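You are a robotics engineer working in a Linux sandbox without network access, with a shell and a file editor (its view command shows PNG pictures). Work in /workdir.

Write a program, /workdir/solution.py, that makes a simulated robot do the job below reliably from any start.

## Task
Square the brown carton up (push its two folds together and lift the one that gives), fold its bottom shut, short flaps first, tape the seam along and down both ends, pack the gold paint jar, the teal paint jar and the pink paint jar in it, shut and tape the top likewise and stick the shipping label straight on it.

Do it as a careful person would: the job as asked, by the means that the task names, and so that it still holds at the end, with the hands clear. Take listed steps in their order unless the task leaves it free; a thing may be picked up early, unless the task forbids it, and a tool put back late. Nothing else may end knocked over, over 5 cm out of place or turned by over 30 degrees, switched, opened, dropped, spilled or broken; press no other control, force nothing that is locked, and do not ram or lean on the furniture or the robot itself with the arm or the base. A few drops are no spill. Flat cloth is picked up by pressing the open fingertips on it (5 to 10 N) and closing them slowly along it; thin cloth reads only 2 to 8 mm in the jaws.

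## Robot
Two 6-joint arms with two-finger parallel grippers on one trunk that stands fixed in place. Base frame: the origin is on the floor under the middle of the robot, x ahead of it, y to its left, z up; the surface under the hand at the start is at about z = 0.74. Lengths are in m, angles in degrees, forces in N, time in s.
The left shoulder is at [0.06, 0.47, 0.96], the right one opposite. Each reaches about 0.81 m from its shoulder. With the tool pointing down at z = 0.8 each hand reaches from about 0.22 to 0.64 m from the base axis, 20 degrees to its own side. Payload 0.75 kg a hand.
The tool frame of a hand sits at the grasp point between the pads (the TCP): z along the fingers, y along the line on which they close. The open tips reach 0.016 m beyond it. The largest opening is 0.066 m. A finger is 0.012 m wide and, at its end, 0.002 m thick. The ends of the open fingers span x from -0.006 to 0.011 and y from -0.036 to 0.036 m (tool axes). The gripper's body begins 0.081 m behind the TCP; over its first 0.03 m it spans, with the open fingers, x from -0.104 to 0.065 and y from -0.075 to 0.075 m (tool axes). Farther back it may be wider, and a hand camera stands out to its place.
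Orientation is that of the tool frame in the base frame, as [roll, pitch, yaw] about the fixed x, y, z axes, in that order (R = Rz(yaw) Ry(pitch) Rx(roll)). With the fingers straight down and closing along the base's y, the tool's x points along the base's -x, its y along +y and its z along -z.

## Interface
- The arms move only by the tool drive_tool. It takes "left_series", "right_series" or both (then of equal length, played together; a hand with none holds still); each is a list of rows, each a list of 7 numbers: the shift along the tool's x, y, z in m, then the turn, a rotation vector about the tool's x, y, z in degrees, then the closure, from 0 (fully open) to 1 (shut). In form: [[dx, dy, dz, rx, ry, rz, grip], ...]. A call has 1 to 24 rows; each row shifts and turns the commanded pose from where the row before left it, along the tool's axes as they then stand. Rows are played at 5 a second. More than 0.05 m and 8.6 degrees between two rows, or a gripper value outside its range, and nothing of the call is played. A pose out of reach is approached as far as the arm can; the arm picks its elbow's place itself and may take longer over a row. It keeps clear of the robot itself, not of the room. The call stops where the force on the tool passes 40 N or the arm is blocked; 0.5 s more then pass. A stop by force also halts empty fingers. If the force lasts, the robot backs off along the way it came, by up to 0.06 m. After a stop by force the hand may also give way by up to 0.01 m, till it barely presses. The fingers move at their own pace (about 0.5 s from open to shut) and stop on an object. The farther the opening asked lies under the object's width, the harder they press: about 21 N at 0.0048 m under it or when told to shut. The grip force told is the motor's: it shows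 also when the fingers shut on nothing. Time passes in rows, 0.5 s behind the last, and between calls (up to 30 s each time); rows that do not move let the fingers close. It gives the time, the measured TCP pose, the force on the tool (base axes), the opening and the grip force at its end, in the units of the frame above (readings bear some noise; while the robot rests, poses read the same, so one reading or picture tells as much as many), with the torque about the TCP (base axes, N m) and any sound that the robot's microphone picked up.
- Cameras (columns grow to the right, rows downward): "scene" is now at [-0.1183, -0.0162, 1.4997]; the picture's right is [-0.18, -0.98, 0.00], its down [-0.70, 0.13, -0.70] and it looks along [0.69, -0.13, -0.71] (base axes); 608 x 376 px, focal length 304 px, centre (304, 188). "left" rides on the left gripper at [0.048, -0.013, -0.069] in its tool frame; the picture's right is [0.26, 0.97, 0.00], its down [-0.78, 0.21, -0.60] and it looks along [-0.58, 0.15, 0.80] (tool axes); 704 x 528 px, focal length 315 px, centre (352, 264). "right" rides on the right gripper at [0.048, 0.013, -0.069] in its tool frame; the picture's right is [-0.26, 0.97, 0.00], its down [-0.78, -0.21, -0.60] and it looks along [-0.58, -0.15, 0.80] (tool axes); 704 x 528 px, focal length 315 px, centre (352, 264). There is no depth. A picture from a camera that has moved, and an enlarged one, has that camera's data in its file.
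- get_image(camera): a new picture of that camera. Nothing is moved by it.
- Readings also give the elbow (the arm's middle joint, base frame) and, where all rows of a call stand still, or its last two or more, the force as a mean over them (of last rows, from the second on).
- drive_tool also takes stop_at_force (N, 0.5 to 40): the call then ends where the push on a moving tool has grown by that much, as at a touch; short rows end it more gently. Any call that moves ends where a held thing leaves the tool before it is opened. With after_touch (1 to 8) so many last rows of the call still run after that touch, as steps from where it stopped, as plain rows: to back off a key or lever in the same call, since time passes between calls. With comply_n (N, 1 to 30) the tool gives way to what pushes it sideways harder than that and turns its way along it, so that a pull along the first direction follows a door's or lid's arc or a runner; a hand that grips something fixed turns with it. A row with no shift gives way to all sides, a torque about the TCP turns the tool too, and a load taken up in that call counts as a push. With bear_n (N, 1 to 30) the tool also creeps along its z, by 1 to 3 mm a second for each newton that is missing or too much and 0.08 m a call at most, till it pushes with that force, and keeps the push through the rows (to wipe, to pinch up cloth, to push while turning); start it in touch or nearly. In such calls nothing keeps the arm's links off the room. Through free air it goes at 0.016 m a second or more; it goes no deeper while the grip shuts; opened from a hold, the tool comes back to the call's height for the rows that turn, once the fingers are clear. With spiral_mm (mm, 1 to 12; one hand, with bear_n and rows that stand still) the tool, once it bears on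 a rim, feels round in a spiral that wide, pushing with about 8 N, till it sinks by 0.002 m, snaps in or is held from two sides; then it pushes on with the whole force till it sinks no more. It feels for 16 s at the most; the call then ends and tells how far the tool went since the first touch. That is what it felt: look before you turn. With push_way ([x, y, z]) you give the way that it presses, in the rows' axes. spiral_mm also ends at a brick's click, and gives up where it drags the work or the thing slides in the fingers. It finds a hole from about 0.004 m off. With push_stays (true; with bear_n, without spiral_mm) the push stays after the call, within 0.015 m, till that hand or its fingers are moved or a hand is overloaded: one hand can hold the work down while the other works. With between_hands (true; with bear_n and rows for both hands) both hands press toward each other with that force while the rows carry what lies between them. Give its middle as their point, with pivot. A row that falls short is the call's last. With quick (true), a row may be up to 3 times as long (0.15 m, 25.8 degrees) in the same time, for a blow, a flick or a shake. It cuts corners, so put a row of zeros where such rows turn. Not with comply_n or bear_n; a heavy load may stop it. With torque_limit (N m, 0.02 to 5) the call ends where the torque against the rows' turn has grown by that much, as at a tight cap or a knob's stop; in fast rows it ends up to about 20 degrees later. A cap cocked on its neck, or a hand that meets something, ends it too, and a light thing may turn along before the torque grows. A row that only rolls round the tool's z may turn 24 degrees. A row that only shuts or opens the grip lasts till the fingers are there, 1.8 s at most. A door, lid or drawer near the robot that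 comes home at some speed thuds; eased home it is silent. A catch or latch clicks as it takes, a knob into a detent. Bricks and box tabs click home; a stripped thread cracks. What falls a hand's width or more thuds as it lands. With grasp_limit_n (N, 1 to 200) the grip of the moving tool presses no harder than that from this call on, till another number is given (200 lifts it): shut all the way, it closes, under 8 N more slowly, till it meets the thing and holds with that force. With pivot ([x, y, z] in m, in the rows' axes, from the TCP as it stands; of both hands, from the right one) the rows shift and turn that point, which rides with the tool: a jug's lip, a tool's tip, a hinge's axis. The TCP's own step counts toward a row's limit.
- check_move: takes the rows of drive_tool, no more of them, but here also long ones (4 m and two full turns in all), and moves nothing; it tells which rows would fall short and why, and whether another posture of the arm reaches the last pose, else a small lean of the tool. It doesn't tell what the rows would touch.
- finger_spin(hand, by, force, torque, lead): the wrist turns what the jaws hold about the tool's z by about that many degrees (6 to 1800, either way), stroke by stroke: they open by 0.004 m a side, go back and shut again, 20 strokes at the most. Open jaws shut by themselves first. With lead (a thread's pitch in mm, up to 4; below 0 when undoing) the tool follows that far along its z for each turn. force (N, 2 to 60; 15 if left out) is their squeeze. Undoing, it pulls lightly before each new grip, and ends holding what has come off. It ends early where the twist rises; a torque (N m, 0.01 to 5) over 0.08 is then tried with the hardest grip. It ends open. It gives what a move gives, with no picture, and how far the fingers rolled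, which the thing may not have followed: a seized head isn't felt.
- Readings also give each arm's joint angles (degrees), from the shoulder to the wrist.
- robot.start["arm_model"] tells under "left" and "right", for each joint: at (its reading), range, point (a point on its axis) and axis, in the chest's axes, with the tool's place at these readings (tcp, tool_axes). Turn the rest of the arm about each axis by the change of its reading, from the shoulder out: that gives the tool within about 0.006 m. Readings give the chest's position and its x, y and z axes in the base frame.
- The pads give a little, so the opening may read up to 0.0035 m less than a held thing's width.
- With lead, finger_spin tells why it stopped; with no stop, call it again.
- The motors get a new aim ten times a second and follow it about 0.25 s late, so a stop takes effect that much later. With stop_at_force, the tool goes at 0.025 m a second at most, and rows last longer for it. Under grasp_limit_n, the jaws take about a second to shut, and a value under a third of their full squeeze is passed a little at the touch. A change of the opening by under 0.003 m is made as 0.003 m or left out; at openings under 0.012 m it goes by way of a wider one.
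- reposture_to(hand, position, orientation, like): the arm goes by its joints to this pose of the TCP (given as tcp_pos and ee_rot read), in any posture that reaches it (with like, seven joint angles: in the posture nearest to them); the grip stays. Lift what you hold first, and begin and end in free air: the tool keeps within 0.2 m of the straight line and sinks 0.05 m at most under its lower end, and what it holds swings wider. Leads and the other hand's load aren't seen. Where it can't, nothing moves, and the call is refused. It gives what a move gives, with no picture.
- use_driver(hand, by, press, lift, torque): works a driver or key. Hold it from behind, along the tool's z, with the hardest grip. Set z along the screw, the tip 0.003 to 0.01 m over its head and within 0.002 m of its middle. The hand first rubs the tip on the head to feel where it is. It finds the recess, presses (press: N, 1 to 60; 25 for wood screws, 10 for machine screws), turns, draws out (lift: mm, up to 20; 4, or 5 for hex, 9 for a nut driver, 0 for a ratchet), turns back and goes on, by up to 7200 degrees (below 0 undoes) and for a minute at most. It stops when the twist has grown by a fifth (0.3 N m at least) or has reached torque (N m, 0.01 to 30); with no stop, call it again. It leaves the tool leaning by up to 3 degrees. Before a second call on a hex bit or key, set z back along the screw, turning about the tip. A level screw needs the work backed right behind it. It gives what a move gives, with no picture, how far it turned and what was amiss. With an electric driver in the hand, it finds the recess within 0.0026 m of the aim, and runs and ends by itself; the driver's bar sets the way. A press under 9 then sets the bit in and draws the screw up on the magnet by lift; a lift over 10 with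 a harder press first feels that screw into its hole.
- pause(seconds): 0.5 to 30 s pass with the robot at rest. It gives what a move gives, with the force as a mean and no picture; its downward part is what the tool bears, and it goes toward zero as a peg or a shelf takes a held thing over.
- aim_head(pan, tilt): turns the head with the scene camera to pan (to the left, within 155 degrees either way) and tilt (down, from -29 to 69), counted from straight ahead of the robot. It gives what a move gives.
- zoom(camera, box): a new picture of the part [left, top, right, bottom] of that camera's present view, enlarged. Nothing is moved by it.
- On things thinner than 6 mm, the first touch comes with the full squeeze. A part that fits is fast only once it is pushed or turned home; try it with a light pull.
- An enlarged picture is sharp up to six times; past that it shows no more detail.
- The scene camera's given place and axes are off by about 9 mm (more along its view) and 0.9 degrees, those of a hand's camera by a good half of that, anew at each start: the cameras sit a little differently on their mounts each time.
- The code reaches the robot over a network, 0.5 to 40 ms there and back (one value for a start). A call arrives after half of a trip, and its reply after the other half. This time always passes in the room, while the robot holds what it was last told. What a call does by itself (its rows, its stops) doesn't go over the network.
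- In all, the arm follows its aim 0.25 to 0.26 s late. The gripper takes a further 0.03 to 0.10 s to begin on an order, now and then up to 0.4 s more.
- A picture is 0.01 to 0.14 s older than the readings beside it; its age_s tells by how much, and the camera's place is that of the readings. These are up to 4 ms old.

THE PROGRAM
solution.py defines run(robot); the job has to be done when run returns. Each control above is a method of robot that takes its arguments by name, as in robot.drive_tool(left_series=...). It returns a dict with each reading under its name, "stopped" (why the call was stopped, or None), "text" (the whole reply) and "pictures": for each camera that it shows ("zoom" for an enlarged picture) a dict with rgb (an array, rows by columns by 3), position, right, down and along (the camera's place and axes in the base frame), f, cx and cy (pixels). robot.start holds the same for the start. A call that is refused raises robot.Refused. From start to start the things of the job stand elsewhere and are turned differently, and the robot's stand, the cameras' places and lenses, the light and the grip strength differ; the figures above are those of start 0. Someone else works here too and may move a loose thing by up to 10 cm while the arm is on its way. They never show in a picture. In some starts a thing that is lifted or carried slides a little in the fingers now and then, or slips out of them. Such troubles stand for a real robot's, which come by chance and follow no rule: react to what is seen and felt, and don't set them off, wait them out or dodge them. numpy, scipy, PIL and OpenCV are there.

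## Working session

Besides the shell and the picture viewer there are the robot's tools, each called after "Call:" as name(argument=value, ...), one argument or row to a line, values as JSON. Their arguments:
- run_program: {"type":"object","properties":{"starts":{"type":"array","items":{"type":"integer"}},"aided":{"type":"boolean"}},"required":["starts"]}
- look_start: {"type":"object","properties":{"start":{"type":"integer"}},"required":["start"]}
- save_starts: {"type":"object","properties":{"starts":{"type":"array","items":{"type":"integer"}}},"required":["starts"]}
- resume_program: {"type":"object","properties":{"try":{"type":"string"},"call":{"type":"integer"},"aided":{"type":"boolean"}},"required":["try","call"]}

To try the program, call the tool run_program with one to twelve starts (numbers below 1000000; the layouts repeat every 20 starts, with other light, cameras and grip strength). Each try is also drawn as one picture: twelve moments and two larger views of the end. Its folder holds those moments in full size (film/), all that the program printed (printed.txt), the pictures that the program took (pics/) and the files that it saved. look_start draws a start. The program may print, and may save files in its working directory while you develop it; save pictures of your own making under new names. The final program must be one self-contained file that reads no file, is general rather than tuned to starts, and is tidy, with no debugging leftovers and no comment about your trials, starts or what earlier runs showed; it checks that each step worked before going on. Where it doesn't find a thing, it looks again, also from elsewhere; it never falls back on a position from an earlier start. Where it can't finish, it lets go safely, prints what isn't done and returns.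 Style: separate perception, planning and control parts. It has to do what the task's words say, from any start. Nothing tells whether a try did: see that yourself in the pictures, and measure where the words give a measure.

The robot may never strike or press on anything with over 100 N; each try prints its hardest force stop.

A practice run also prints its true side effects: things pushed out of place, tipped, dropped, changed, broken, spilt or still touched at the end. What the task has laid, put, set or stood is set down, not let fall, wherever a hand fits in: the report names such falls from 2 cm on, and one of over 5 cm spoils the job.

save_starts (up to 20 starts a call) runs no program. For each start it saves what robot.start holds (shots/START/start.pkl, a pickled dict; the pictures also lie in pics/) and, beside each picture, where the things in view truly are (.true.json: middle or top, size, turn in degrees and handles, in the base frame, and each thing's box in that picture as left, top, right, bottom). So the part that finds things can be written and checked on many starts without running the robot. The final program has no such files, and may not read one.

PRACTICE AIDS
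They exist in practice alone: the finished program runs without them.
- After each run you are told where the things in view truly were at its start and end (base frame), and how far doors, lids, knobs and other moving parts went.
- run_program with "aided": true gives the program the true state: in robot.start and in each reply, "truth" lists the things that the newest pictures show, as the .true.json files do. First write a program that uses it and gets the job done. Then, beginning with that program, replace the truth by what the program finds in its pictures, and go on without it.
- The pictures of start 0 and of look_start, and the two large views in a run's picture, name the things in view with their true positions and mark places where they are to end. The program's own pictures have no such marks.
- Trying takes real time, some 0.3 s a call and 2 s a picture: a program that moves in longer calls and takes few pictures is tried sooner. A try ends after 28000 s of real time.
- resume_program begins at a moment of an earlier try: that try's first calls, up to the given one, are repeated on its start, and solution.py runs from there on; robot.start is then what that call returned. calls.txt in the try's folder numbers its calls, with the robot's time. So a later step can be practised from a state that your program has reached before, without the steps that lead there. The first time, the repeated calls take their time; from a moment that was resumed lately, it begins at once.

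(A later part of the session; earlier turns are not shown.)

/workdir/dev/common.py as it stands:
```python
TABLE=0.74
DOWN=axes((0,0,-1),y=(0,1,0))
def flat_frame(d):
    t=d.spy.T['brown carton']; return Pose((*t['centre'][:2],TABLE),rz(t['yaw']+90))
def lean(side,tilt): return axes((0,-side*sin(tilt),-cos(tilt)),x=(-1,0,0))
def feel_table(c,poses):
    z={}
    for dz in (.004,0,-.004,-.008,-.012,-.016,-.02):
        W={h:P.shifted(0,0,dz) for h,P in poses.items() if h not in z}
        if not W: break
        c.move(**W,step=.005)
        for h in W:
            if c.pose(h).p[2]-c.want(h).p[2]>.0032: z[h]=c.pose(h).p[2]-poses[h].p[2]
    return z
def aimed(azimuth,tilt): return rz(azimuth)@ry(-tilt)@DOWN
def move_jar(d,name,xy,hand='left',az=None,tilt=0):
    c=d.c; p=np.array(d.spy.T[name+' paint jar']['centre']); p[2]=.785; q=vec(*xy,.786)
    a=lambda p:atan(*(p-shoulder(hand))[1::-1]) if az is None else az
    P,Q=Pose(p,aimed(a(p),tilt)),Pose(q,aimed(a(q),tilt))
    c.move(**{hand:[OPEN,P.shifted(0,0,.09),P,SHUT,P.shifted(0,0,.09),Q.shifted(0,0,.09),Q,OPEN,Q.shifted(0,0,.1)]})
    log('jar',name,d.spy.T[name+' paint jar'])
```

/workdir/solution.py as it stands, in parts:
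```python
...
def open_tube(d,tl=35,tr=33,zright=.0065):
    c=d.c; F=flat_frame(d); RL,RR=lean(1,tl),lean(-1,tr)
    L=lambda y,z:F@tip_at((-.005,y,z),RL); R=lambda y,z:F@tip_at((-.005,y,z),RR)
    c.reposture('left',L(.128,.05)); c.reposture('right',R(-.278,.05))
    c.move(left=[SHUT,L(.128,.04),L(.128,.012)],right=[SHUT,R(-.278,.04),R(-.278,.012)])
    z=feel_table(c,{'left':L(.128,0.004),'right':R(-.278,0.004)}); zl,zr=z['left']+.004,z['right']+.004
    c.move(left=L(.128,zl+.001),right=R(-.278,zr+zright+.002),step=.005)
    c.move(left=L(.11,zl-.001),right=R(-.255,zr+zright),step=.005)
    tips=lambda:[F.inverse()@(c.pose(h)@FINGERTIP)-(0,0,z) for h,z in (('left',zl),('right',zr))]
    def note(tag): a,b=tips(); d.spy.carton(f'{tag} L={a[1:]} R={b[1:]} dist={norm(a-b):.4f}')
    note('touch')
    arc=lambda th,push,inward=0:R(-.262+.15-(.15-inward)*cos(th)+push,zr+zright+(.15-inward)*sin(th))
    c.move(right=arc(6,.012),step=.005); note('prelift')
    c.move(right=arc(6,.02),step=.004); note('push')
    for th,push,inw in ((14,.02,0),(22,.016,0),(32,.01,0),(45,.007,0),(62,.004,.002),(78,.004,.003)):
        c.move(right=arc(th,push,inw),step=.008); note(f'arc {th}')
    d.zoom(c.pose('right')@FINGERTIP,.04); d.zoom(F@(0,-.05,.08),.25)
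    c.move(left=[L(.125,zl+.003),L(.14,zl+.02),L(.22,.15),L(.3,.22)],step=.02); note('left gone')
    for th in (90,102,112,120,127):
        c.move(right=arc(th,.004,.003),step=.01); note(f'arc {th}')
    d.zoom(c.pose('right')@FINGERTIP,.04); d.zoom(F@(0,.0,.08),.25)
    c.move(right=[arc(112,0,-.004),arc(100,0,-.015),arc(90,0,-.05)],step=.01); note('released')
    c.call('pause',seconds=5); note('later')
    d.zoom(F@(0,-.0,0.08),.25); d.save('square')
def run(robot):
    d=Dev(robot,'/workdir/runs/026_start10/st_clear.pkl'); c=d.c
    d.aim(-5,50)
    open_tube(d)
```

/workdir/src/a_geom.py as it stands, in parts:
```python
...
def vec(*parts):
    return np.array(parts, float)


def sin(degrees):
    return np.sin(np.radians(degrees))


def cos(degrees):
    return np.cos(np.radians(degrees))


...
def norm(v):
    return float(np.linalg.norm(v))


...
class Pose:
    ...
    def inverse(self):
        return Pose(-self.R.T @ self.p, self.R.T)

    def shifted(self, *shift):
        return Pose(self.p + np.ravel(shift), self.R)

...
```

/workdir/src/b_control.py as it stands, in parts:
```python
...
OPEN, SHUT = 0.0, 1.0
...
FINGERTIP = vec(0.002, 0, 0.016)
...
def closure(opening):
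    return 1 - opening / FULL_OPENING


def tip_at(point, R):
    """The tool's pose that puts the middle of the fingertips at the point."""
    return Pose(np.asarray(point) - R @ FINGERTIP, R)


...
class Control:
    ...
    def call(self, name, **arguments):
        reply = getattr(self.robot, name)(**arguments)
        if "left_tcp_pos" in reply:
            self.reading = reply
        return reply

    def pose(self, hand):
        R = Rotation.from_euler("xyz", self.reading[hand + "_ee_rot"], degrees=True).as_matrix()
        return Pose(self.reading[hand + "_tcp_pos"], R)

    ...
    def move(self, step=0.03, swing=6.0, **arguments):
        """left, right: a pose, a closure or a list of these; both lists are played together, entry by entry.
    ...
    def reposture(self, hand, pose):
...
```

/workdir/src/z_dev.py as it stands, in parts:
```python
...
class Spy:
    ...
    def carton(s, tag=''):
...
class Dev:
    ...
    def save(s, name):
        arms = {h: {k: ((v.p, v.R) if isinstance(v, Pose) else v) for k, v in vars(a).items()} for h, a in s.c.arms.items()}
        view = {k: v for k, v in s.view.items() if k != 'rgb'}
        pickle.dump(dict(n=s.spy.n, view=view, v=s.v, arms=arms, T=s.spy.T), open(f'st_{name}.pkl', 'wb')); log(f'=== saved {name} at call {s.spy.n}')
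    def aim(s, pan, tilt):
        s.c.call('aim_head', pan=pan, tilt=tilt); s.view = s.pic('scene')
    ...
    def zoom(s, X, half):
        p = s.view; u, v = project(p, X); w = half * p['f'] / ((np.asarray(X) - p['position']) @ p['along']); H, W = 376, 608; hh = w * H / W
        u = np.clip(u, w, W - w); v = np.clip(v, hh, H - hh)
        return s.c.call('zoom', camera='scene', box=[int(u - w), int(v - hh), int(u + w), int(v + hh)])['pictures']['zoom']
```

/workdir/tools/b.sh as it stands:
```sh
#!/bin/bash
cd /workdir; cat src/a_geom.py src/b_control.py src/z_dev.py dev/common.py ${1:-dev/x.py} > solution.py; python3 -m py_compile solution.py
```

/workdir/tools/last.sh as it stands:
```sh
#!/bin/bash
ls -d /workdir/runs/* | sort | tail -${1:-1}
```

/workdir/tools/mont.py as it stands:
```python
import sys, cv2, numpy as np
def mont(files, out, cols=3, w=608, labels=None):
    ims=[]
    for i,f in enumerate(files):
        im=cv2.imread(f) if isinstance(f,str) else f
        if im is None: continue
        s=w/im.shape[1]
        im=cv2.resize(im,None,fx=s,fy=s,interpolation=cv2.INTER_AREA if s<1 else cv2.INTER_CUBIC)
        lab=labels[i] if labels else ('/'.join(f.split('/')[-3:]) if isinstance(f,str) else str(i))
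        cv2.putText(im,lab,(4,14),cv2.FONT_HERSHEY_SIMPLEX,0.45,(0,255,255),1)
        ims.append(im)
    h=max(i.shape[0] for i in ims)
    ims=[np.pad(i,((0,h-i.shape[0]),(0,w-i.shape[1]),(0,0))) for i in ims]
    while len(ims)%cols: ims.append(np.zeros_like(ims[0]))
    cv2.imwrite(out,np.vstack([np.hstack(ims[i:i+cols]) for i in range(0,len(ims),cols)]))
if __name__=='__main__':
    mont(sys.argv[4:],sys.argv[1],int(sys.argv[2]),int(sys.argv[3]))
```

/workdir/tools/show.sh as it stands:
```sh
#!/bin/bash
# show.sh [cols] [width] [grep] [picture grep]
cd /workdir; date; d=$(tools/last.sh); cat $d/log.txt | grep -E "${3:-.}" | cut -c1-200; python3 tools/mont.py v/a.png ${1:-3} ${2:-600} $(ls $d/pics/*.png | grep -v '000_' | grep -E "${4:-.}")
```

```bash
cd /workdir && tools/show.sh 3 600 . zoom
```

```text
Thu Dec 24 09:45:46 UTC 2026
#14 t=27.1 l p=[0.396 0.157 0.767] e=[ 2 -1  2] r=[0 0 0] F=[-5  4  4] w=0.0 g=17 room=36
#14 t=27.1 r p=[ 0.41  -0.265  0.764] e=[ 1  0 -1] r=[0 0 0] F=[-8 -2  4] w=0.0 g=16 room=39
#15 t=28.0 l p=[0.396 0.157 0.762] e=[ 1 -1  1] r=[0 0 0] F=[-6  4  6] w=0.0 g=18 room=36
#15 t=28.0 r p=[ 0.41  -0.265  0.762] e=[1 0 0] r=[0 0 0] F=[-8 -2  4] w=0.0 g=16 room=38
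#16 t=28.9 l p=[0.396 0.156 0.761] e=[ 2 -2  4] r=[0 0 0] F=[-9  7 11] w=0.0 g=17 room=35
#16 t=28.9 r p=[ 0.41  -0.265  0.758] e=[1 0 0] r=[0 0 0] F=[-8 -2  6] w=0.0 g=16 room=38
#17 t=29.8 r p=[ 0.411 -0.265  0.758] e=[2 0 4] r=[0 0 0] F=[-13  -7  15] w=0.0 g=16 room=37
#18 t=31.1 l p=[0.396 0.157 0.763] e=[ 2 -1  1] r=[0 0 0] F=[ 7 -4 -7] w=0.0 g=17 room=36
#18 t=31.1 r p=[ 0.411 -0.266  0.765] e=[ 2 -1 -1] r=[0 0 0] F=[ 8  3 -8] w=0.0 g=16 room=39
#19 t=32.8 l p=[0.397 0.142 0.761] e=[2 3 1] r=[0 0 0] F=[-9 11  8] w=0.0 g=18 room=35
#19 t=32.8 r p=[ 0.412 -0.247  0.764] e=[ 4 -5  0] r=[ 0  0 -1] F=[-5 -8  6] w=0.0 g=16 room=38
   TRUTH touch L=[ 0.1125 -0.0001] R=[-0.2597  0.0064] dist=0.3722 C[0.403, 0.021, 0.742] yaw-88.0 tilt0 bw=178 lw=2
#20 t=34.3 r p=[ 0.414 -0.247  0.777] e=[  6 -10  -3] r=[-1 -1 -1] F=[  1 -10  -1] w=0.0 g=16 room=41
   TRUTH prelift L=[ 0.1125 -0.0002] R=[-0.2593  0.0191] dist=0.3723 C[0.404, 0.021, 0.746] yaw-88.0 tilt2 bw=178 lw=2
#21 t=35.4 r p=[ 0.417 -0.245  0.776] e=[ 10 -16  -4] r=[-1 -1 -1] F=[ -9 -19   4] w=0.0 g=16 room=40
   TRUTH push L=[ 0.1131 -0.0002] R=[-0.2577  0.0184] dist=0.3714 C[0.405, 0.023, 0.742] yaw-87.0 tilt0 bw=173 lw=7
#22 t=36.7 r p=[ 0.416 -0.241  0.798] e=[  9 -16  -3] r=[-1 -1 -1] F=[  0 -15  -6] w=0.0 g=16 room=43
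   TRUTH arc 14 L=[ 0.1133 -0.0002] R=[-0.2539  0.04  ] dist=0.3694 C[0.405, 0.023, 0.742] yaw-87.0 tilt0 bw=165 lw=15
#23 t=38.0 r p=[ 0.414 -0.235  0.818] e=[  6 -12  -2] r=[ 0 -1 -1] F=[ -1 -13  -5] w=0.0 g=16 room=46
   TRUTH arc 22 L=[ 0.1133 -0.0002] R=[-0.2472  0.0601] dist=0.3655 C[0.405, 0.022, 0.742] yaw-88.0 tilt0 bw=157 lw=23
#24 t=39.5 r p=[ 0.411 -0.222  0.842] e=[ 4 -6 -1] r=[0 0 0] F=[-2 -6 -5] w=0.0 g=16 room=49
   TRUTH arc 32 L=[0.1127 0.    ] R=[-0.235  0.085] dist=0.3579 C[0.405, 0.021, 0.743] yaw-88.0 tilt0 bw=146 lw=34
#25 t=41.2 r p=[ 0.41  -0.202  0.87 ] e=[ 3 -4  0] r=[0 0 0] F=[-2 -4 -5] w=0.0 g=16 room=51
   TRUTH arc 45 L=[ 0.1125 -0.0001] R=[-0.215   0.1121] dist=0.3461 C[0.405, 0.021, 0.744] yaw-88.0 tilt0 bw=134 lw=46
#26 t=43.1 r p=[ 0.407 -0.168  0.896] e=[ 1 -3  1] r=[0 0 0] F=[-1 -3 -6] w=0.0 g=16 room=52
   TRUTH arc 62 L=[ 0.1125 -0.0001] R=[-0.1805  0.1381] dist=0.3240 C[0.404, 0.02, 0.744] yaw-88.0 tilt1 bw=117 lw=63
#27 t=45.1 r p=[ 0.405 -0.13   0.907] e=[ 1 -3 -1] r=[0 0 0] F=[-10  -7   1] w=0.0 g=16 room=50
   TRUTH arc 78 L=[ 0.1125 -0.0001] R=[-0.1421  0.1495] dist=0.2953 C[0.404, 0.019, 0.743] yaw-89.0 tilt1 bw=100 lw=80
#30 t=49.4 l p=[0.389 0.33  0.974] e=[1 0 0] r=[0 0 0] F=[ 2 -1 -8] w=0.0 g=17 room=60
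   TRUTH left gone L=[0.3001 0.2127] R=[-0.1395  0.1496] dist=0.4441 C[0.392, 0.104, 0.742] yaw-91.0 tilt0 bw=160 lw=20 rtf=1 rw=20
#31 t=50.9 r p=[ 0.403 -0.096  0.91 ] e=[ 0 -1 -1] r=[0 0 0] F=[-9 -8  0] w=0.0 g=16 room=48
   TRUTH arc 90 L=[0.3004 0.2134] R=[-0.1088  0.1527] dist=0.4137 C[0.392, 0.104, 0.742] yaw-91.0 tilt0 bw=160 ftf=1 lw=20 rtf=1 rw=20
#32 t=52.4 r p=[ 0.403 -0.066  0.906] e=[ 1  0 -1] r=[0 0 0] F=[-9 -8  1] w=0.0 g=17 room=44
   TRUTH arc 102 L=[0.3006 0.2141] R=[-0.0779  0.1489] dist=0.3841 C[0.392, 0.104, 0.742] yaw-91.0 tilt0 bw=160 ftf=1 lw=20 rtf=1 rw=20
#33 t=53.7 r p=[ 0.402 -0.041  0.899] e=[ 0  0 -1] r=[0 0 0] F=[-9 -9  0] w=0.0 g=16 room=41
   TRUTH arc 112 L=[0.3006 0.2146] R=[-0.053   0.1413] dist=0.3612 C[0.392, 0.104, 0.742] yaw-91.0 tilt0 bw=160 ftf=1 lw=20 rtf=1 rw=20
#34 t=55.0 r p=[ 0.401 -0.023  0.89 ] e=[ 0 -1 -1] r=[0 0 0] F=[-9 -9  1] w=0.0 g=16 room=38
   TRUTH arc 120 L=[0.3006 0.2146] R=[-0.0354  0.1329] dist=0.3458 C[0.392, 0.104, 0.742] yaw-91.0 tilt0 bw=160 ftf=1 lw=20 rtf=1 rw=20
#35 t=56.3 r p=[ 0.4   -0.009  0.88 ] e=[ 0 -1 -2] r=[0 0 0] F=[ -7 -10   1] w=0.0 g=16 room=35
   TRUTH arc 127 L=[0.3006 0.2149] R=[-0.021   0.1221] dist=0.3347 C[0.392, 0.104, 0.742] yaw-91.0 tilt0 bw=160 ftf=1 lw=20 rtf=1 rw=20
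#38 t=60.1 r p=[ 0.403 -0.099  0.964] e=[-1  0  0] r=[0 0 0] F=[ 9  8 -1] w=0.0 g=17 room=52
   TRUTH released L=[0.3007 0.2159] R=[-0.1115  0.2069] dist=0.4124 C[0.392, 0.104, 0.742] yaw-91.0 tilt0 bw=160 ftf=1 lw=20
   TRUTH later L=[0.3007 0.2169] R=[-0.1122  0.2072] dist=0.4130 C[0.392, 0.104, 0.742] yaw-91.0 tilt0 bw=160 ftf=1 lw=20
=== saved square at call 40
```

View /workdir/v/a.png

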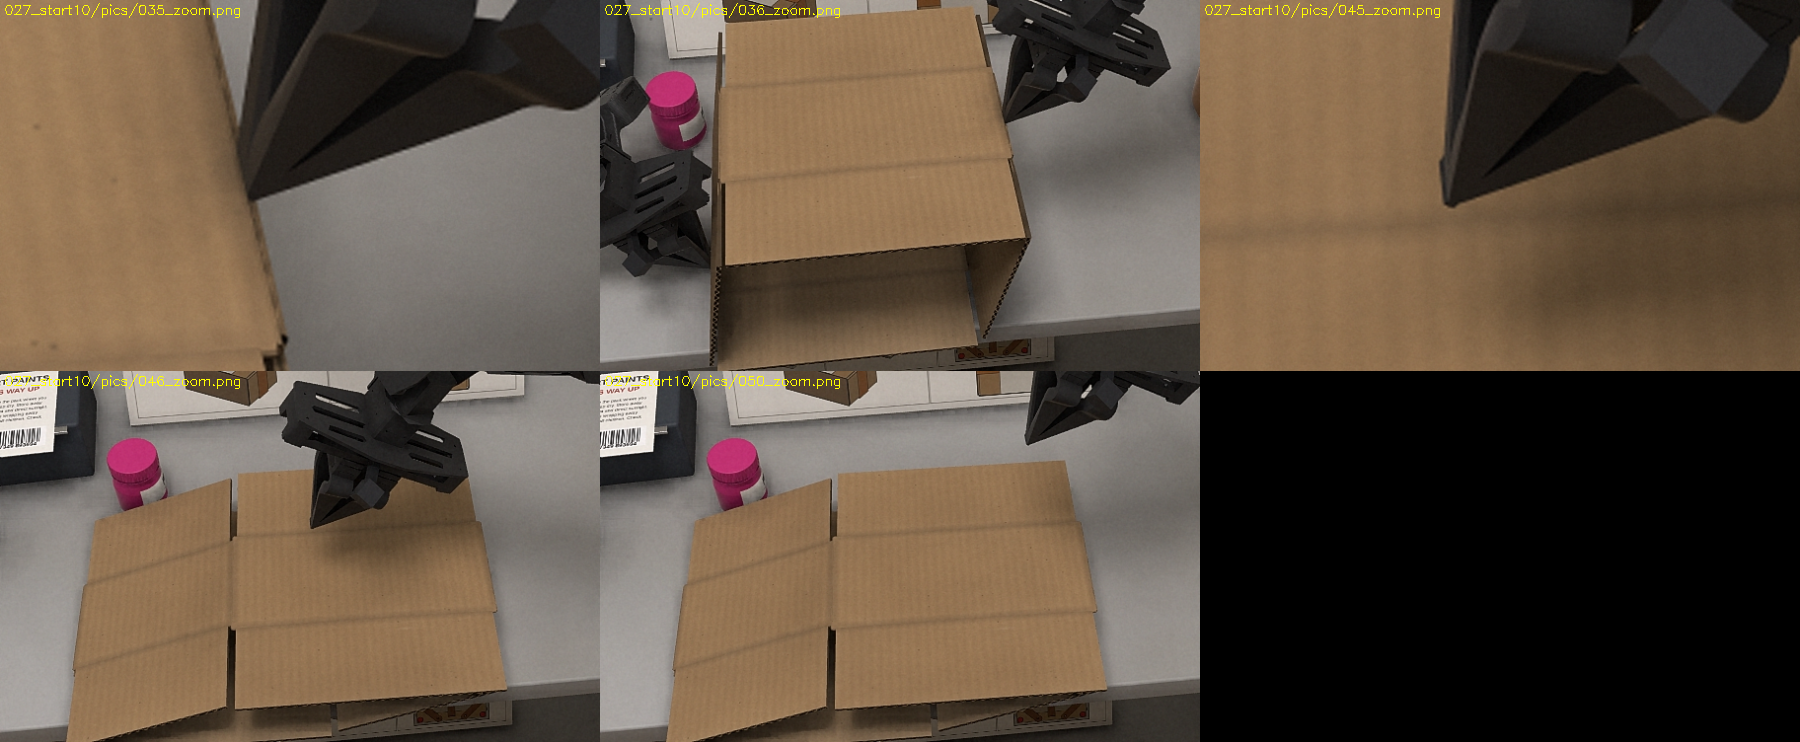

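```bash
cd /workdir && for r in 009 010 011; do echo $r; grep -E "lw|left wall" runs/${r}_start14/log.txt | cut -c1-170 | tail -32; done; grep -n "t=" runs/009_start14/log.txt | tail -30 | cut -c1-120
```

```text
009
   TRUTH push 0.003 C[0.381, -0.128, 0.742] yaw-88.0 tilt0 in[0.339, -0.129, 0.819] lw=2 ltf=0 bw=178 lbf=0 bbf=0 ftf=0 fbf=0 btf=0
   TRUTH lift 0.003 C[0.382, -0.126, 0.742] yaw-89.0 tilt0 in[0.34, -0.127, 0.818] lw=8 ltf=0 bw=172 lbf=0 bbf=0 ftf=0 fbf=0 btf=0
010
['brown carton', 'gold paint jar', 'brown carton inside', 'teal paint jar', 'pink paint jar', 'shipping label', 'brown carton left wall', 'brown carton right bottom flap'
   TRUTH 30 C[0.382, -0.125, 0.742] yaw-89.0 tilt0 in[0.34, -0.126, 0.818] lw=28 rbf=0 ltf=0 lbf=0 bw=152 bbf=0 ftf=0 fbf=0 btf=0
   TRUTH at 60 C[0.383, -0.127, 0.742] yaw-89.0 tilt0 in[0.341, -0.128, 0.819] rw=63 lw=63 rbf=0 ltf=0 lbf=0 bw=117 rtf=-0 bbf=0 ftf=0 fbf=0
   TRUTH back C[0.384, -0.126, 0.742] yaw-88.0 tilt0 in[0.342, -0.128, 0.819] rw=30 lw=30 rbf=0 ltf=0 lbf=0 bw=150 rtf=-0 bbf=0 ftf=0
   TRUTH later C[0.384, -0.127, 0.742] yaw-88.0 tilt0 in[0.342, -0.128, 0.819] rw=30 lw=30 rbf=0 ltf=0 lbf=0 bw=150 rtf=-0 bbf=0 ftf=0
   TRUTH at 90 C[0.382, -0.129, 0.749] yaw-89.0 tilt3 in[0.342, -0.126, 0.827] rw=89 lw=89 rbf=-0 ltf=0 lbf=0 rtf=-0 bw=91 bbf=0 ftf=0 fbf=0
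   TRUTH back C[0.385, -0.128, 0.743] yaw-88.0 tilt0 in[0.343, -0.13, 0.82] rw=53 lw=53 rbf=-0 ltf=0 lbf=0 bw=127 rtf=-0 bbf=0 ftf=0 fbf=0
   TRUTH later C[0.384, -0.129, 0.742] yaw-88.0 tilt0 in[0.342, -0.13, 0.819] rw=53 lw=53 rbf=-0 ltf=0 lbf=0 bw=127 rtf=-0 bbf=0 ftf=0 fbf=0
   TRUTH at 105 C[0.393, -0.128, 0.743] yaw-88.0 tilt0 in[0.351, -0.13, 0.819] rw=96 lw=96 rbf=-0 ltf=0 lbf=0 rtf=-0 bw=84 bbf=0 ftf=1 fbf=0
   TRUTH back C[0.393, -0.159, 0.742] yaw-90.0 tilt0 in[0.351, -0.159, 0.818] rw=80 rbf=-0 lw=80 ltf=0 lbf=0 bw=100 rtf=-0 bbf=0 btf=0 ftf=1
   TRUTH later C[0.394, -0.161, 0.742] yaw-90.0 tilt0 in[0.352, -0.161, 0.818] rw=80 rbf=-0 lw=80 ltf=0 lbf=0 bw=100 rtf=-0 bbf=0 btf=0 ftf=1
   TRUTH at 120 C[0.395, -0.121, 0.742] yaw-90.0 tilt0 in[0.353, -0.121, 0.818] rw=96 lw=96 rbf=-0 ltf=0 lbf=0 rtf=-0 bw=84 bbf=0 ftf=1 fbf=0
   TRUTH back C[0.396, -0.12, 0.742] yaw-91.0 tilt0 in[0.354, -0.12, 0.819] rw=98 lw=98 rbf=-0 ltf=0 lbf=0 rtf=-0 bw=82 bbf=0 ftf=1 fbf=0
   TRUTH later C[0.397, -0.12, 0.742] yaw-91.0 tilt0 in[0.355, -0.119, 0.818] rw=98 lw=98 rbf=-0 ltf=0 lbf=0 rtf=-0 bw=82 bbf=0 ftf=1 fbf=0
011
1:#3 t=3.4  l p=[0.384  0.0115 0.8796] e=[-1.  -1.8  7.3] r=[-0.2 -0.6 -0.6] F=[0.3, 0.0, 3.1] w=0.0 g=24.4
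2:#3 t=3.4  r p=[ 0.3615 -0.4054  0.8776] e=[1.5 3.3 4.2] r=[ 0.4 -1.   0.3] F=[1.3, 0.0, 3.8] w=0.0 g=24.2
3:#4 t=4.9  l p=[0.3856 0.0108 0.7808] e=[ 0.6 -2.5  8.5] r=[-0.6 -0.3 -0.3] F=[-3.2, 3.5, 6.1] w=0.0 g=23.9
4:#4 t=4.9  r p=[ 0.3629 -0.4055  0.777 ] e=[2.9 3.2 3.6] r=[ 1.  -0.6 -0.1] F=[0.0, -1.3, 4.3] w=0.0 g=23.9
5:#5 t=7.2  l p=[0.3841 0.0058 0.7517] e=[ 4.1 -7.5 19.4] r=[-1.5 -2.3 -1.4] F=[-8.1, 6.4, 17.0] w=0.0 g=23.6
6:#5 t=7.2  r p=[ 0.3603 -0.4047  0.7509] e=[0.3 4.  9.5] r=[ 1.2 -0.8  0.2] F=[-12.1, -6.9, 26.5] w=0.0 g=24.7
8:#6 t=9.2  l p=[ 0.3711 -0.0109  0.7453] e=[6.1 1.8 9. ] r=[-0.7 -0.2  0.5] F=[-4.3, 11.1, 9.7] w=0.0 g=23.7
9:#7 t=10.5  r p=[ 0.3591 -0.4051  0.7671] e=[-0.9  3.6 -6.8] r=[ 1.   0.5 -0.2] F=[7.8, -1.9, -8.4] w=0.0 g=24.5
10:#8 t=12.0  r p=[ 0.3605 -0.4059  0.7533] e=[0.5 2.8 2.4] r=[ 0.7 -0.6  0.1] F=[-2.9, -2.8, 4.1] w=0.0 g=24.0
11:#9 t=12.7 settle r p=[ 0.3582 -0.4062  0.7526] e=[-1.3  5.3  1.1] r=[ 1.  -0.1 -0.2] F=[-6.0, 0.4, 3.0] w=0.0 g=24.1
12:#10 t=15.0  r p=[ 0.3656 -0.4019  0.752 ] e=[  6.1 -28.4  -2.5] r=[-1.  -1.  -2.1] F=[2.3, -2.2, 2.6] w=0.0 g=0.0
15:#12 t=17.3  r p=[ 0.3662 -0.3968  0.769 ] e=[  6.7 -29.3  -7.5] r=[-2.  -0.6 -2.5] F=[0.8, -36.3, -4.2] w=0.0 g=0.0
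```

```bash
cd /workdir
cat > dev/x.py <<'EOF'
def open_tube(d,tl=35,tr=33,zright=.0065):
    c=d.c; F=flat_frame(d); RL,RR=lean(1,tl),lean(-1,tr); x0=-.005
    L=lambda y,z:F@tip_at((x0,y,z),RL); R=lambda y,z:F@tip_at((x0,y,z),RR)
    c.reposture('left',L(.128,.05)); c.reposture('right',R(-.278,.05))
    c.move(left=[SHUT,L(.128,.04),L(.128,.012)],right=[SHUT,R(-.278,.04),R(-.278,.012)])
    z=feel_table(c,{'left':L(.128,0.004),'right':R(-.278,0.004)}); zl,zr=z['left']+.004,z['right']+.004
    c.move(left=L(.128,zl+.001),right=R(-.278,zr+zright+.002),step=.005)
    c.move(left=L(.11,zl-.001),right=R(-.255,zr+zright),step=.005)
    tips=lambda:[F.inverse()@(c.pose(h)@FINGERTIP)-(0,0,z) for h,z in (('left',zl),('right',zr))]
    def note(tag): a,b=tips(); d.spy.carton(f'{tag} L={a[1:]} R={b[1:]} dist={norm(a-b):.4f}')
    note('touch')
    arc=lambda th,push,inward=0:R(-.262+.15-(.15-inward)*cos(th)+push,zr+zright+(.15-inward)*sin(th))
    c.move(right=arc(6,.012),step=.005); note('prelift')
    c.move(right=arc(6,.02),step=.004); note('push')
    for th,push,inw in ((14,.02,0),(22,.016,0),(32,.01,0),(45,.007,0),(62,.004,.002),(78,.004,.003)):
        c.move(right=arc(th,push,inw),step=.008); note(f'arc {th}')
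    c.call('pause',seconds=3)
    for th in (68,58,50,42,34):
        c.move(right=arc(th,-.002,0.004),step=.008); note(f'back {th}')
    c.move(right=arc(34,-.03)); note('free')
    th0=d.spy.T['brown carton left wall']['now']
    def fork(th,press,tilt=38,gap=.06):
        drop=gap*sin(tilt); top=.007+.15*sin(th)+zr-.002; steep=max(th,90-tilt)
        lower=vec(x0,-.11-.15*cos(th)-.004+drop*cos(steep)/sin(steep),top-drop)
        return F@tip_at(lower+gap/2*vec(0,cos(tilt),sin(tilt))+press*vec(0,cos(th),-sin(th)),lean(-1,tilt))
    c.move(right=[closure(.06),fork(th0,0).shifted(0,-.06,.05)],step=.02)
    c.move(right=[fork(th0,0).shifted(0,-.012,.01),fork(th0,0)],step=.01); note('forked'); d.zoom(F@(0,-.15,.08),.15)
    for th in (55,66,78):
        c.move(right=fork(th,.005),step=.01); note(f'fork {th}')
    d.zoom(F@(0,-.1,.1),.15)
    c.move(left=[L(.125,zl+.003),L(.14,zl+.02),L(.22,.15),L(.3,.22)],step=.02); note('left gone')
    for th in (90,102,112,120,127):
        c.move(right=fork(th,.005),step=.01); note(f'fork {th}')
    d.zoom(F@(0,.0,.08),.25)
    for th in (120,112,104,96,88):
        c.move(right=fork(th,-.006),step=.01); note(f'back {th}')
    c.move(right=fork(88,-.01).shifted(0,-.05,.05)); note('released')
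    c.call('pause',seconds=5); note('later')
    d.zoom(F@(0,-.0,0.08),.25); d.save('square')
def run(robot):
    d=Dev(robot,'/workdir/runs/026_start10/st_clear.pkl'); c=d.c
    d.aim(-5,50)
    open_tube(d)
EOF
tools/b.sh
```

```text
(no output)
```

Call:
resume_program(
  try="runs/026_start10",
  call=9,
  aided=true,
)

```text
start 10: the program ran to its end; ended at 91 s after 47 calls; force stops 2, the hardest at 47 N; side effects: none; picture: runs/028_start10/film.png
truly, at the start (base frame, m): brown carton middle [0.402, 0.021, 0.742], turned -88.0 degrees; gold paint jar middle [0.402, 0.213, 0.772], turned -104.0 degrees; brown carton inside top [0.36, 0.02, 0.818], turned -88.0 degrees; teal paint jar middle [0.441, 0.288, 0.772], turned -21.0 degrees; pink paint jar middle [0.544, 0.166, 0.772], turned 41.0 degrees; shipping label middle [0.601, 0.278, 0.815], turned -87.0 degrees; brown carton back bottom flap middle [0.32, -0.131, 0.751], turned to 0.0 degrees (shut 90.0, open 0.0); brown carton back wall middle [0.406, -0.129, 0.751], turned to 178.0 degrees (shut 90.0, open 0.0); brown carton front bottom flap middle [0.316, 0.019, 0.742], turned to 0.0 degrees (shut 90.0, open 0.0); brown carton left bottom flap middle [0.319, 0.054, 0.748], turned to 0.0 degrees (shut 90.0, open 0.0); brown carton left wall middle [0.401, 0.056, 0.748], turned to 2.0 degrees (shut 90.0, open 0.0); brown carton back top flap middle [0.492, -0.127, 0.751], turned to 0.0 degrees (shut 90.0, open 0.0); brown carton front top flap middle [0.488, 0.023, 0.742], turned to 0.0 degrees (shut 90.0, open 0.0); brown carton left top flap middle [0.484, 0.058, 0.748], turned to 0.0 degrees (shut 90.0, open 0.0); purple t-shirt middle [0.449, 0.453, 0.761],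 its own corners (two of the hem, then the upper outer ends) [[0.406, 0.445, 0.745], [0.392, 0.472, 0.742], [0.435, 0.408, 0.741], [0.392, 0.527, 0.741]], the middle of its top edge [0.488, 0.442, 0.746], 27% lying open; label feeder middle [0.627, 0.279, 0.777], turned -87.0 degrees
truly, at the end (base frame, m): brown carton middle [0.411, 0.033, 0.742], turned -90.0 degrees; gold paint jar middle [0.337, 0.337, 0.772], turned -93.0 degrees; brown carton inside top [0.369, 0.033, 0.818], turned -90.0 degrees; teal paint jar middle [0.502, 0.326, 0.772], turned -21.0 degrees; pink paint jar middle [0.546, 0.173, 0.772], turned 36.0 degrees; shipping label middle [0.601, 0.278, 0.815], turned -87.0 degrees; brown carton back wall middle [0.412, -0.117, 0.751], turned to 178.0 degrees (shut 90.0, open 0.0); brown carton back bottom flap middle [0.326, -0.117, 0.751], turned to 0.3 degrees (shut 90.0, open 0.0); brown carton back top flap middle [0.498, -0.117, 0.751], turned to 0.3 degrees (shut 90.0, open 0.0); purple t-shirt middle [0.449, 0.453, 0.761], its own corners (two of the hem, then the upper outer ends) [[0.406, 0.445, 0.745], [0.392, 0.472, 0.742], [0.435, 0.408, 0.741], [0.392, 0.527, 0.741]], the middle of its top edge [0.488, 0.442, 0.746], 27% lying open; brown carton front bottom flap middle [0.325, 0.032, 0.742], turned to 0.1 degrees (shut 90.0, open 0.0); brown carton front top flap middle [0.498, 0.033, 0.742], turned to 0.0 degrees (shut 90.0, open 0.0); brown carton left wall middle [0.411, 0.068, 0.748], turned to 2.0 degrees (shut 90.0, open 0.0); brown carton left bottom flap middle [0.329, 0.068, 0.748], turned to 0.1 degrees (shut 90.0, open 0.0); brown carton left top flap middle [0.494, 0.068, 0.748], turned to 0.1 degrees (shut 90.0, open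 0.0); label feeder middle [0.627, 0.279, 0.777], turned -87.0 degrees
truly, parts that move: brown carton back bottom flap turns from 90 (shut) to 0 (open) degrees: 0 at the start, 0 to 0.3 on the way, 0.3 at the end; brown carton back wall turns from 90 (shut) to 0 (open) degrees: 178 at the start, 177.8 to 178 on the way, 178 at the end; brown carton front bottom flap turns from 90 (shut) to 0 (open) degrees: 0 at the start, 0 to 0.2 on the way, 0.1 at the end; brown carton left bottom flap turns from 90 (shut) to 0 (open) degrees: 0 at the start, 0 to 0.1 on the way, 0.1 at the end; brown carton left wall turns from 90 (shut) to 0 (open) degrees: 2 at the start, 2 to 2.2 on the way, 2 at the end; brown carton back top flap turns from 90 (shut) to 0 (open) degrees: 0 at the start, 0 to 0.3 on the way, 0.3 at the end; brown carton front top flap turns from 90 (shut) to 0 (open) degrees: 0 at the start, -0.4 to 0 on the way, 0 at the end; brown carton left top flap turns from 90 (shut) to 0 (open) degrees: 0 at the start, 0 to 0.1 on the way, 0.1 at the end
```

```bash
cd /workdir && tools/show.sh 4 480 . zoom | tail -n +25
```

```text
   TRUTH arc 45 L=[ 0.1215 -0.0003] R=[-0.2341  0.1144] dist=0.3737 bw=178 lw=2 rw=2
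#26 t=43.1 r p=[ 0.44  -0.208  0.903] e=[ 34 -43   8] r=[-1 -2 -5] F=[  3 -34   2] w=0.0 g=16 room=52
   TRUTH arc 62 L=[ 0.1233 -0.0004] R=[-0.2221  0.145 ] dist=0.3751 bw=178 lw=2 rw=2
#27 t=44.2 r p=[ 0.444 -0.208  0.903] e=[ 39 -82  -5] r=[-1 -2 -5] F=[ 7  1 -1] w=0.0 g=16 room=50
   !! stopped in row 3 (right hand): the force on the tool passed its limit at 40 N (the readings are from after the stop); the commanded pose is now the measured one []
   TRUTH arc 78 L=[ 0.1229 -0.0003] R=[-0.222   0.1453] dist=0.3751 bw=178 lw=2 rw=2
#29 t=50.4 r p=[ 0.442 -0.205  0.906] e=[ 37 -48   7] r=[-1 -2 -6] F=[  2 -37   6] w=0.0 g=16 room=52
   TRUTH back 68 L=[ 0.125  -0.0005] R=[-0.2185  0.1489] dist=0.3751 bw=178 lw=2 rw=2
#30 t=51.9 r p=[ 0.426 -0.204  0.907] e=[ 20 -25  19] r=[ 0 -4 -2] F=[ 12 -22  10] w=0.0 g=17 room=52
   TRUTH back 58 L=[ 0.1254 -0.0005] R=[-0.2175  0.1492] dist=0.3742 bw=178 lw=2 rw=2
#31 t=53.2 r p=[ 0.417 -0.209  0.885] e=[ 10 -13  10] r=[ 0 -2 -1] F=[  4 -14  10] w=0.0 g=16 room=52
   TRUTH back 50 L=[ 0.1296 -0.0004] R=[-0.2213  0.1278] dist=0.3737 bw=178 lw=2 rw=2
#32 t=54.5 r p=[ 0.412 -0.214  0.871] e=[ 5 -4  9] r=[ 0 -1  0] F=[ 2 -6  6] w=0.0 g=16 room=51
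   TRUTH back 42 L=[ 0.1296 -0.0003] R=[-0.2264  0.1133] dist=0.3740 bw=178 lw=2 rw=2
#33 t=55.8 r p=[ 0.409 -0.22   0.855] e=[ 1  3 10] r=[ 1 -1  0] F=[3 2 5] w=0.0 g=17 room=50
   TRUTH back 34 L=[ 0.1292 -0.0002] R=[-0.2317  0.0981] dist=0.3746 bw=178 lw=2 rw=2
#34 t=57.1 r p=[ 0.409 -0.252  0.857] e=[1 2 9] r=[ 1 -1  0] F=[10  4 -4] w=0.0 g=16 room=51
   TRUTH free L=[ 0.1246 -0.0002] R=[-0.264   0.0994] dist=0.4014 bw=178 lw=2 rw=2
#35 t=59.8 r p=[ 0.41  -0.257  0.806] e=[3 3 8] r=[ 1 -1  0] F=[2 1 3] w=0.06 g=0 room=43
#36 t=62.0 r p=[ 0.411 -0.218  0.776] e=[  4 -18  28] r=[ 1  0 -1] F=[ 1 -2  6] w=0.0595 g=0 room=33
   !! stopped in row 9 (right hand): the force on the tool passed its limit at 47 N (the readings are from after the stop); the commanded pose is now the measured one []
   TRUTH forked L=[ 0.1244 -0.0002] R=[-0.2295  0.0194] dist=0.3546 bw=178 lw=2 rw=2
#38 t=65.3 r p=[ 0.405 -0.136  0.871] e=[ 1  1 10] r=[ 1 -2  0] F=[-2 -1 -7] w=0.06 g=0 room=46
   TRUTH fork 55 L=[ 0.1245 -0.0002] R=[-0.1471  0.1148] dist=0.2953 C[0.411, 0.033, 0.742] yaw-90.0 tilt0 bw=178 lw=2 rw=2
#39 t=66.7 r p=[ 0.404 -0.121  0.884] e=[0 1 9] r=[ 0 -2  0] F=[ 0 -1 -7] w=0.06 g=0 room=47
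   TRUTH fork 66 L=[ 0.1245 -0.0002] R=[-0.1322  0.1277] dist=0.2872 C[0.411, 0.033, 0.742] yaw-90.0 tilt0 bw=178 lw=2 rw=2
#40 t=68.0 r p=[ 0.403 -0.102  0.893] e=[ 0 -1  8] r=[ 0 -1  1] F=[-10  -8   0] w=0.06 g=0 room=46
   TRUTH fork 78 L=[ 0.1244 -0.0002] R=[-0.1132  0.1362] dist=0.2745 C[0.411, 0.033, 0.742] yaw-90.0 tilt0 bw=178 lw=2 rw=2
#42 t=72.3 l p=[0.395 0.346 0.978] e=[ 6 16  5] r=[0 0 2] F=[ 1 -1 -6] w=0.0 g=17 room=60
   TRUTH left gone L=[0.316  0.2169] R=[-0.1114  0.1371] dist=0.4348 C[0.411, 0.033, 0.742] yaw-90.0 tilt0 bw=178 lw=2 rw=2
#43 t=73.6 r p=[ 0.402 -0.08   0.896] e=[-1 -1  8] r=[ 0 -1  1] F=[-8 -8  1] w=0.06 g=0 room=44
   TRUTH fork 90 L=[0.3164 0.2173] R=[-0.0912  0.1399] dist=0.4150 C[0.411, 0.033, 0.742] yaw-90.0 tilt0 bw=178 lw=2 rw=2
#44 t=74.9 r p=[ 0.4   -0.058  0.894] e=[-1 -1  9] r=[ 0 -1  1] F=[-8 -7  0] w=0.06 g=0 room=42
   TRUTH fork 102 L=[0.3164 0.2178] R=[-0.0686  0.1369] dist=0.3935 C[0.411, 0.033, 0.742] yaw-90.0 tilt0 bw=178 lw=2 rw=2
#45 t=76.2 r p=[ 0.4   -0.04   0.885] e=[-1  0  8] r=[ 0 -1  1] F=[-8 -7  1] w=0.06 g=0 room=39
   TRUTH fork 112 L=[0.3163 0.2181] R=[-0.0512  0.1287] dist=0.3783 C[0.411, 0.033, 0.742] yaw-90.0 tilt0 bw=178 lw=2 rw=2
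#46 t=77.3 r p=[ 0.4   -0.028  0.877] e=[-1  0  9] r=[ 0 -1  1] F=[-8 -9  1] w=0.06 g=0 room=37
   TRUTH fork 120 L=[0.3164 0.2184] R=[-0.0394  0.1208] dist=0.3691 C[0.411, 0.033, 0.742] yaw-90.0 tilt0 bw=178 lw=2 rw=2
#47 t=78.4 r p=[ 0.4   -0.02   0.868] e=[-1  0 10] r=[ 0 -1  1] F=[-8 -9  2] w=0.06 g=0 room=35
   TRUTH fork 127 L=[0.3164 0.2187] R=[-0.0313  0.1119] dist=0.3639 C[0.411, 0.033, 0.742] yaw-90.0 tilt0 bw=178 lw=2 rw=2
#49 t=79.7 r p=[ 0.399 -0.022  0.89 ] e=[-2  1 12] r=[ 0 -2  1] F=[ 1  1 -6] w=0.06 g=0 room=38
   TRUTH back 120 L=[0.3164 0.219 ] R=[-0.0325  0.1336] dist=0.3593 C[0.411, 0.033, 0.742] yaw-90.0 tilt0 bw=178 lw=2 rw=2
#50 t=80.8 r p=[ 0.399 -0.035  0.9  ] e=[-2  1 12] r=[ 0 -2  1] F=[ 9  9 -3] w=0.06 g=0 room=40
   TRUTH back 112 L=[0.3164 0.2192] R=[-0.0461  0.1431] dist=0.3705 C[0.411, 0.033, 0.742] yaw-90.0 tilt0 bw=178 lw=2 rw=2
#51 t=82.0 r p=[ 0.4   -0.05   0.906] e=[-2  1 11] r=[ 0 -1  1] F=[10  9 -3] w=0.06 g=0 room=42
   TRUTH back 104 L=[0.3166 0.2193] R=[-0.0608  0.1489] dist=0.3840 C[0.411, 0.033, 0.742] yaw-90.0 tilt0 bw=178 lw=2 rw=2
#52 t=83.1 r p=[ 0.4   -0.066  0.909] e=[-2  1 10] r=[ 1 -1  1] F=[ 8  9 -3] w=0.06 g=0 room=44
   TRUTH back 96 L=[0.3166 0.2195] R=[-0.0765  0.1521] dist=0.3989 C[0.411, 0.033, 0.742] yaw-90.0 tilt0 bw=178 lw=2 rw=2
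#53 t=84.2 r p=[ 0.402 -0.082  0.91 ] e=[-1  1 11] r=[ 1 -1  1] F=[10  8 -2] w=0.06 g=0 room=46
   TRUTH back 88 L=[0.3166 0.2197] R=[-0.093   0.1532] dist=0.4150 C[0.411, 0.033, 0.742] yaw-90.0 tilt0 bw=178 lw=2 rw=2
#54 t=85.9 r p=[ 0.4   -0.134  0.963] e=[-3  0 10] r=[ 0 -1  1] F=[10  7 -2] w=0.06 g=0 room=55
   TRUTH released L=[0.3166 0.2201] R=[-0.1445  0.2061] dist=0.4615 C[0.411, 0.033, 0.742] yaw-90.0 tilt0 bw=178 lw=2 rw=2
   TRUTH later L=[0.3167 0.2211] R=[-0.1454  0.206 ] dist=0.4625 C[0.411, 0.033, 0.742] yaw-90.0 tilt0 bw=178 lw=2 rw=2
=== saved square at call 56
```

View /workdir/v/a.png

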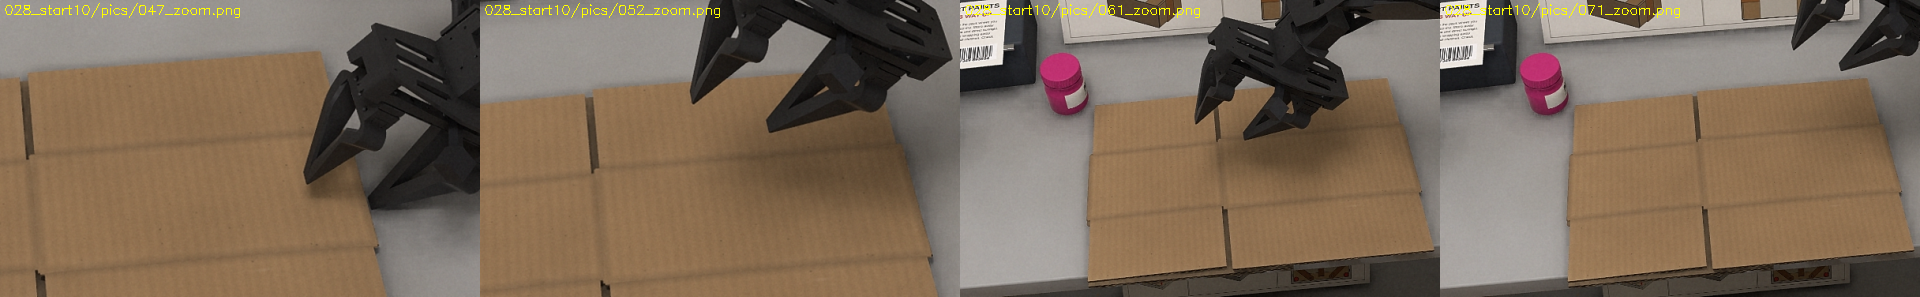

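```bash
cd /workdir && head -26 runs/028_start10/log.txt | cut -c1-170
```

```text
#14 t=27.1 l p=[0.395 0.157 0.766] e=[ 1 -1  1] r=[0 0 0] F=[-6  4  4] w=0.0 g=17 room=36
#14 t=27.1 r p=[ 0.41  -0.266  0.765] e=[ 1  0 -1] r=[0 0 0] F=[-8 -3  4] w=0.0 g=16 room=39
#15 t=28.0 l p=[0.396 0.157 0.762] e=[ 1 -1  1] r=[0 0 0] F=[-6  4  4] w=0.0 g=17 room=36
#15 t=28.0 r p=[ 0.41  -0.266  0.761] e=[1 0 0] r=[0 0 0] F=[-8 -2  4] w=0.0 g=16 room=38
#16 t=28.9 l p=[0.396 0.157 0.761] e=[ 2 -1  4] r=[0 0 0] F=[-8  6 11] w=0.0 g=17 room=35
#16 t=28.9 r p=[ 0.41  -0.266  0.758] e=[1 0 0] r=[0 0 0] F=[-10  -3   7] w=0.0 g=16 room=38
#17 t=29.8 r p=[ 0.411 -0.266  0.757] e=[2 0 4] r=[0 0 1] F=[-12  -8  16] w=0.0 g=17 room=37
#18 t=31.1 l p=[0.396 0.157 0.762] e=[ 1 -1  0] r=[0 0 0] F=[ 4 -2 -8] w=0.0 g=17 room=36
#18 t=31.1 r p=[ 0.41  -0.266  0.765] e=[ 1  0 -1] r=[0 0 0] F=[ 8  3 -7] w=0.0 g=16 room=39
#19 t=32.8 l p=[0.398 0.143 0.761] e=[4 3 1] r=[0 0 0] F=[-6  9  8] w=0.0 g=18 room=35
#19 t=32.8 r p=[ 0.411 -0.247  0.762] e=[ 3 -5 -1] r=[ 0  0 -1] F=[-8 -8  6] w=0.0 g=16 room=38
   TRUTH touch L=[0.1128 0.    ] R=[-0.2598  0.005 ] dist=0.3726 bw=178 lw=2 rw=2
#20 t=34.3 r p=[ 0.412 -0.246  0.776] e=[ 4 -9 -4] r=[-1  0 -1] F=[ -2 -10  -6] w=0.0 g=16 room=41
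   TRUTH prelift L=[ 0.1133 -0.0002] R=[-0.2588  0.0182] dist=0.3726 bw=178 lw=2 rw=2
#21 t=35.4 r p=[ 0.415 -0.243  0.776] e=[  7 -14  -3] r=[-1 -1 -1] F=[ -9 -18   4] w=0.0 g=16 room=40
   TRUTH push L=[ 0.1162 -0.0002] R=[-0.256   0.0188] dist=0.3727 bw=178 lw=2 rw=2
#22 t=36.7 r p=[ 0.415 -0.241  0.796] e=[  7 -16  -4] r=[-1  0 -1] F=[  0 -16  -6] w=0.0 g=16 room=43
   TRUTH arc 14 L=[0.1166 0.0001] R=[-0.2537  0.0382] dist=0.3723 bw=178 lw=2 rw=2
#23 t=38.0 r p=[ 0.415 -0.238  0.816] e=[  8 -15  -4] r=[-1  0 -1] F=[ -1 -17  -6] w=0.0 g=16 room=46
   TRUTH arc 22 L=[0.117  0.0002] R=[-0.251   0.0583] dist=0.3725 bw=178 lw=2 rw=2
#24 t=39.5 r p=[ 0.416 -0.233  0.841] e=[  9 -16  -2] r=[-1 -1 -1] F=[ -2 -16  -4] w=0.0 g=16 room=49
   TRUTH arc 32 L=[ 0.117  -0.0002] R=[-0.246   0.0837] dist=0.3726 bw=178 lw=2 rw=2
#25 t=41.2 r p=[ 0.421 -0.221  0.872] e=[ 15 -22   2] r=[-1 -1 -2] F=[ -2 -23   0] w=0.0 g=16 room=51
   TRUTH arc 45 L=[ 0.1215 -0.0003] R=[-0.2341  0.1144] dist=0.3737 bw=178 lw=2 rw=2
#26 t=43.1 r p=[ 0.44  -0.208  0.903] e=[ 34 -43   8] r=[-1 -2 -5] F=[  3 -34   2] w=0.0 g=16 room=52
   TRUTH arc 62 L=[ 0.1233 -0.0004] R=[-0.2221  0.145 ] dist=0.3751 bw=178 lw=2 rw=2
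```

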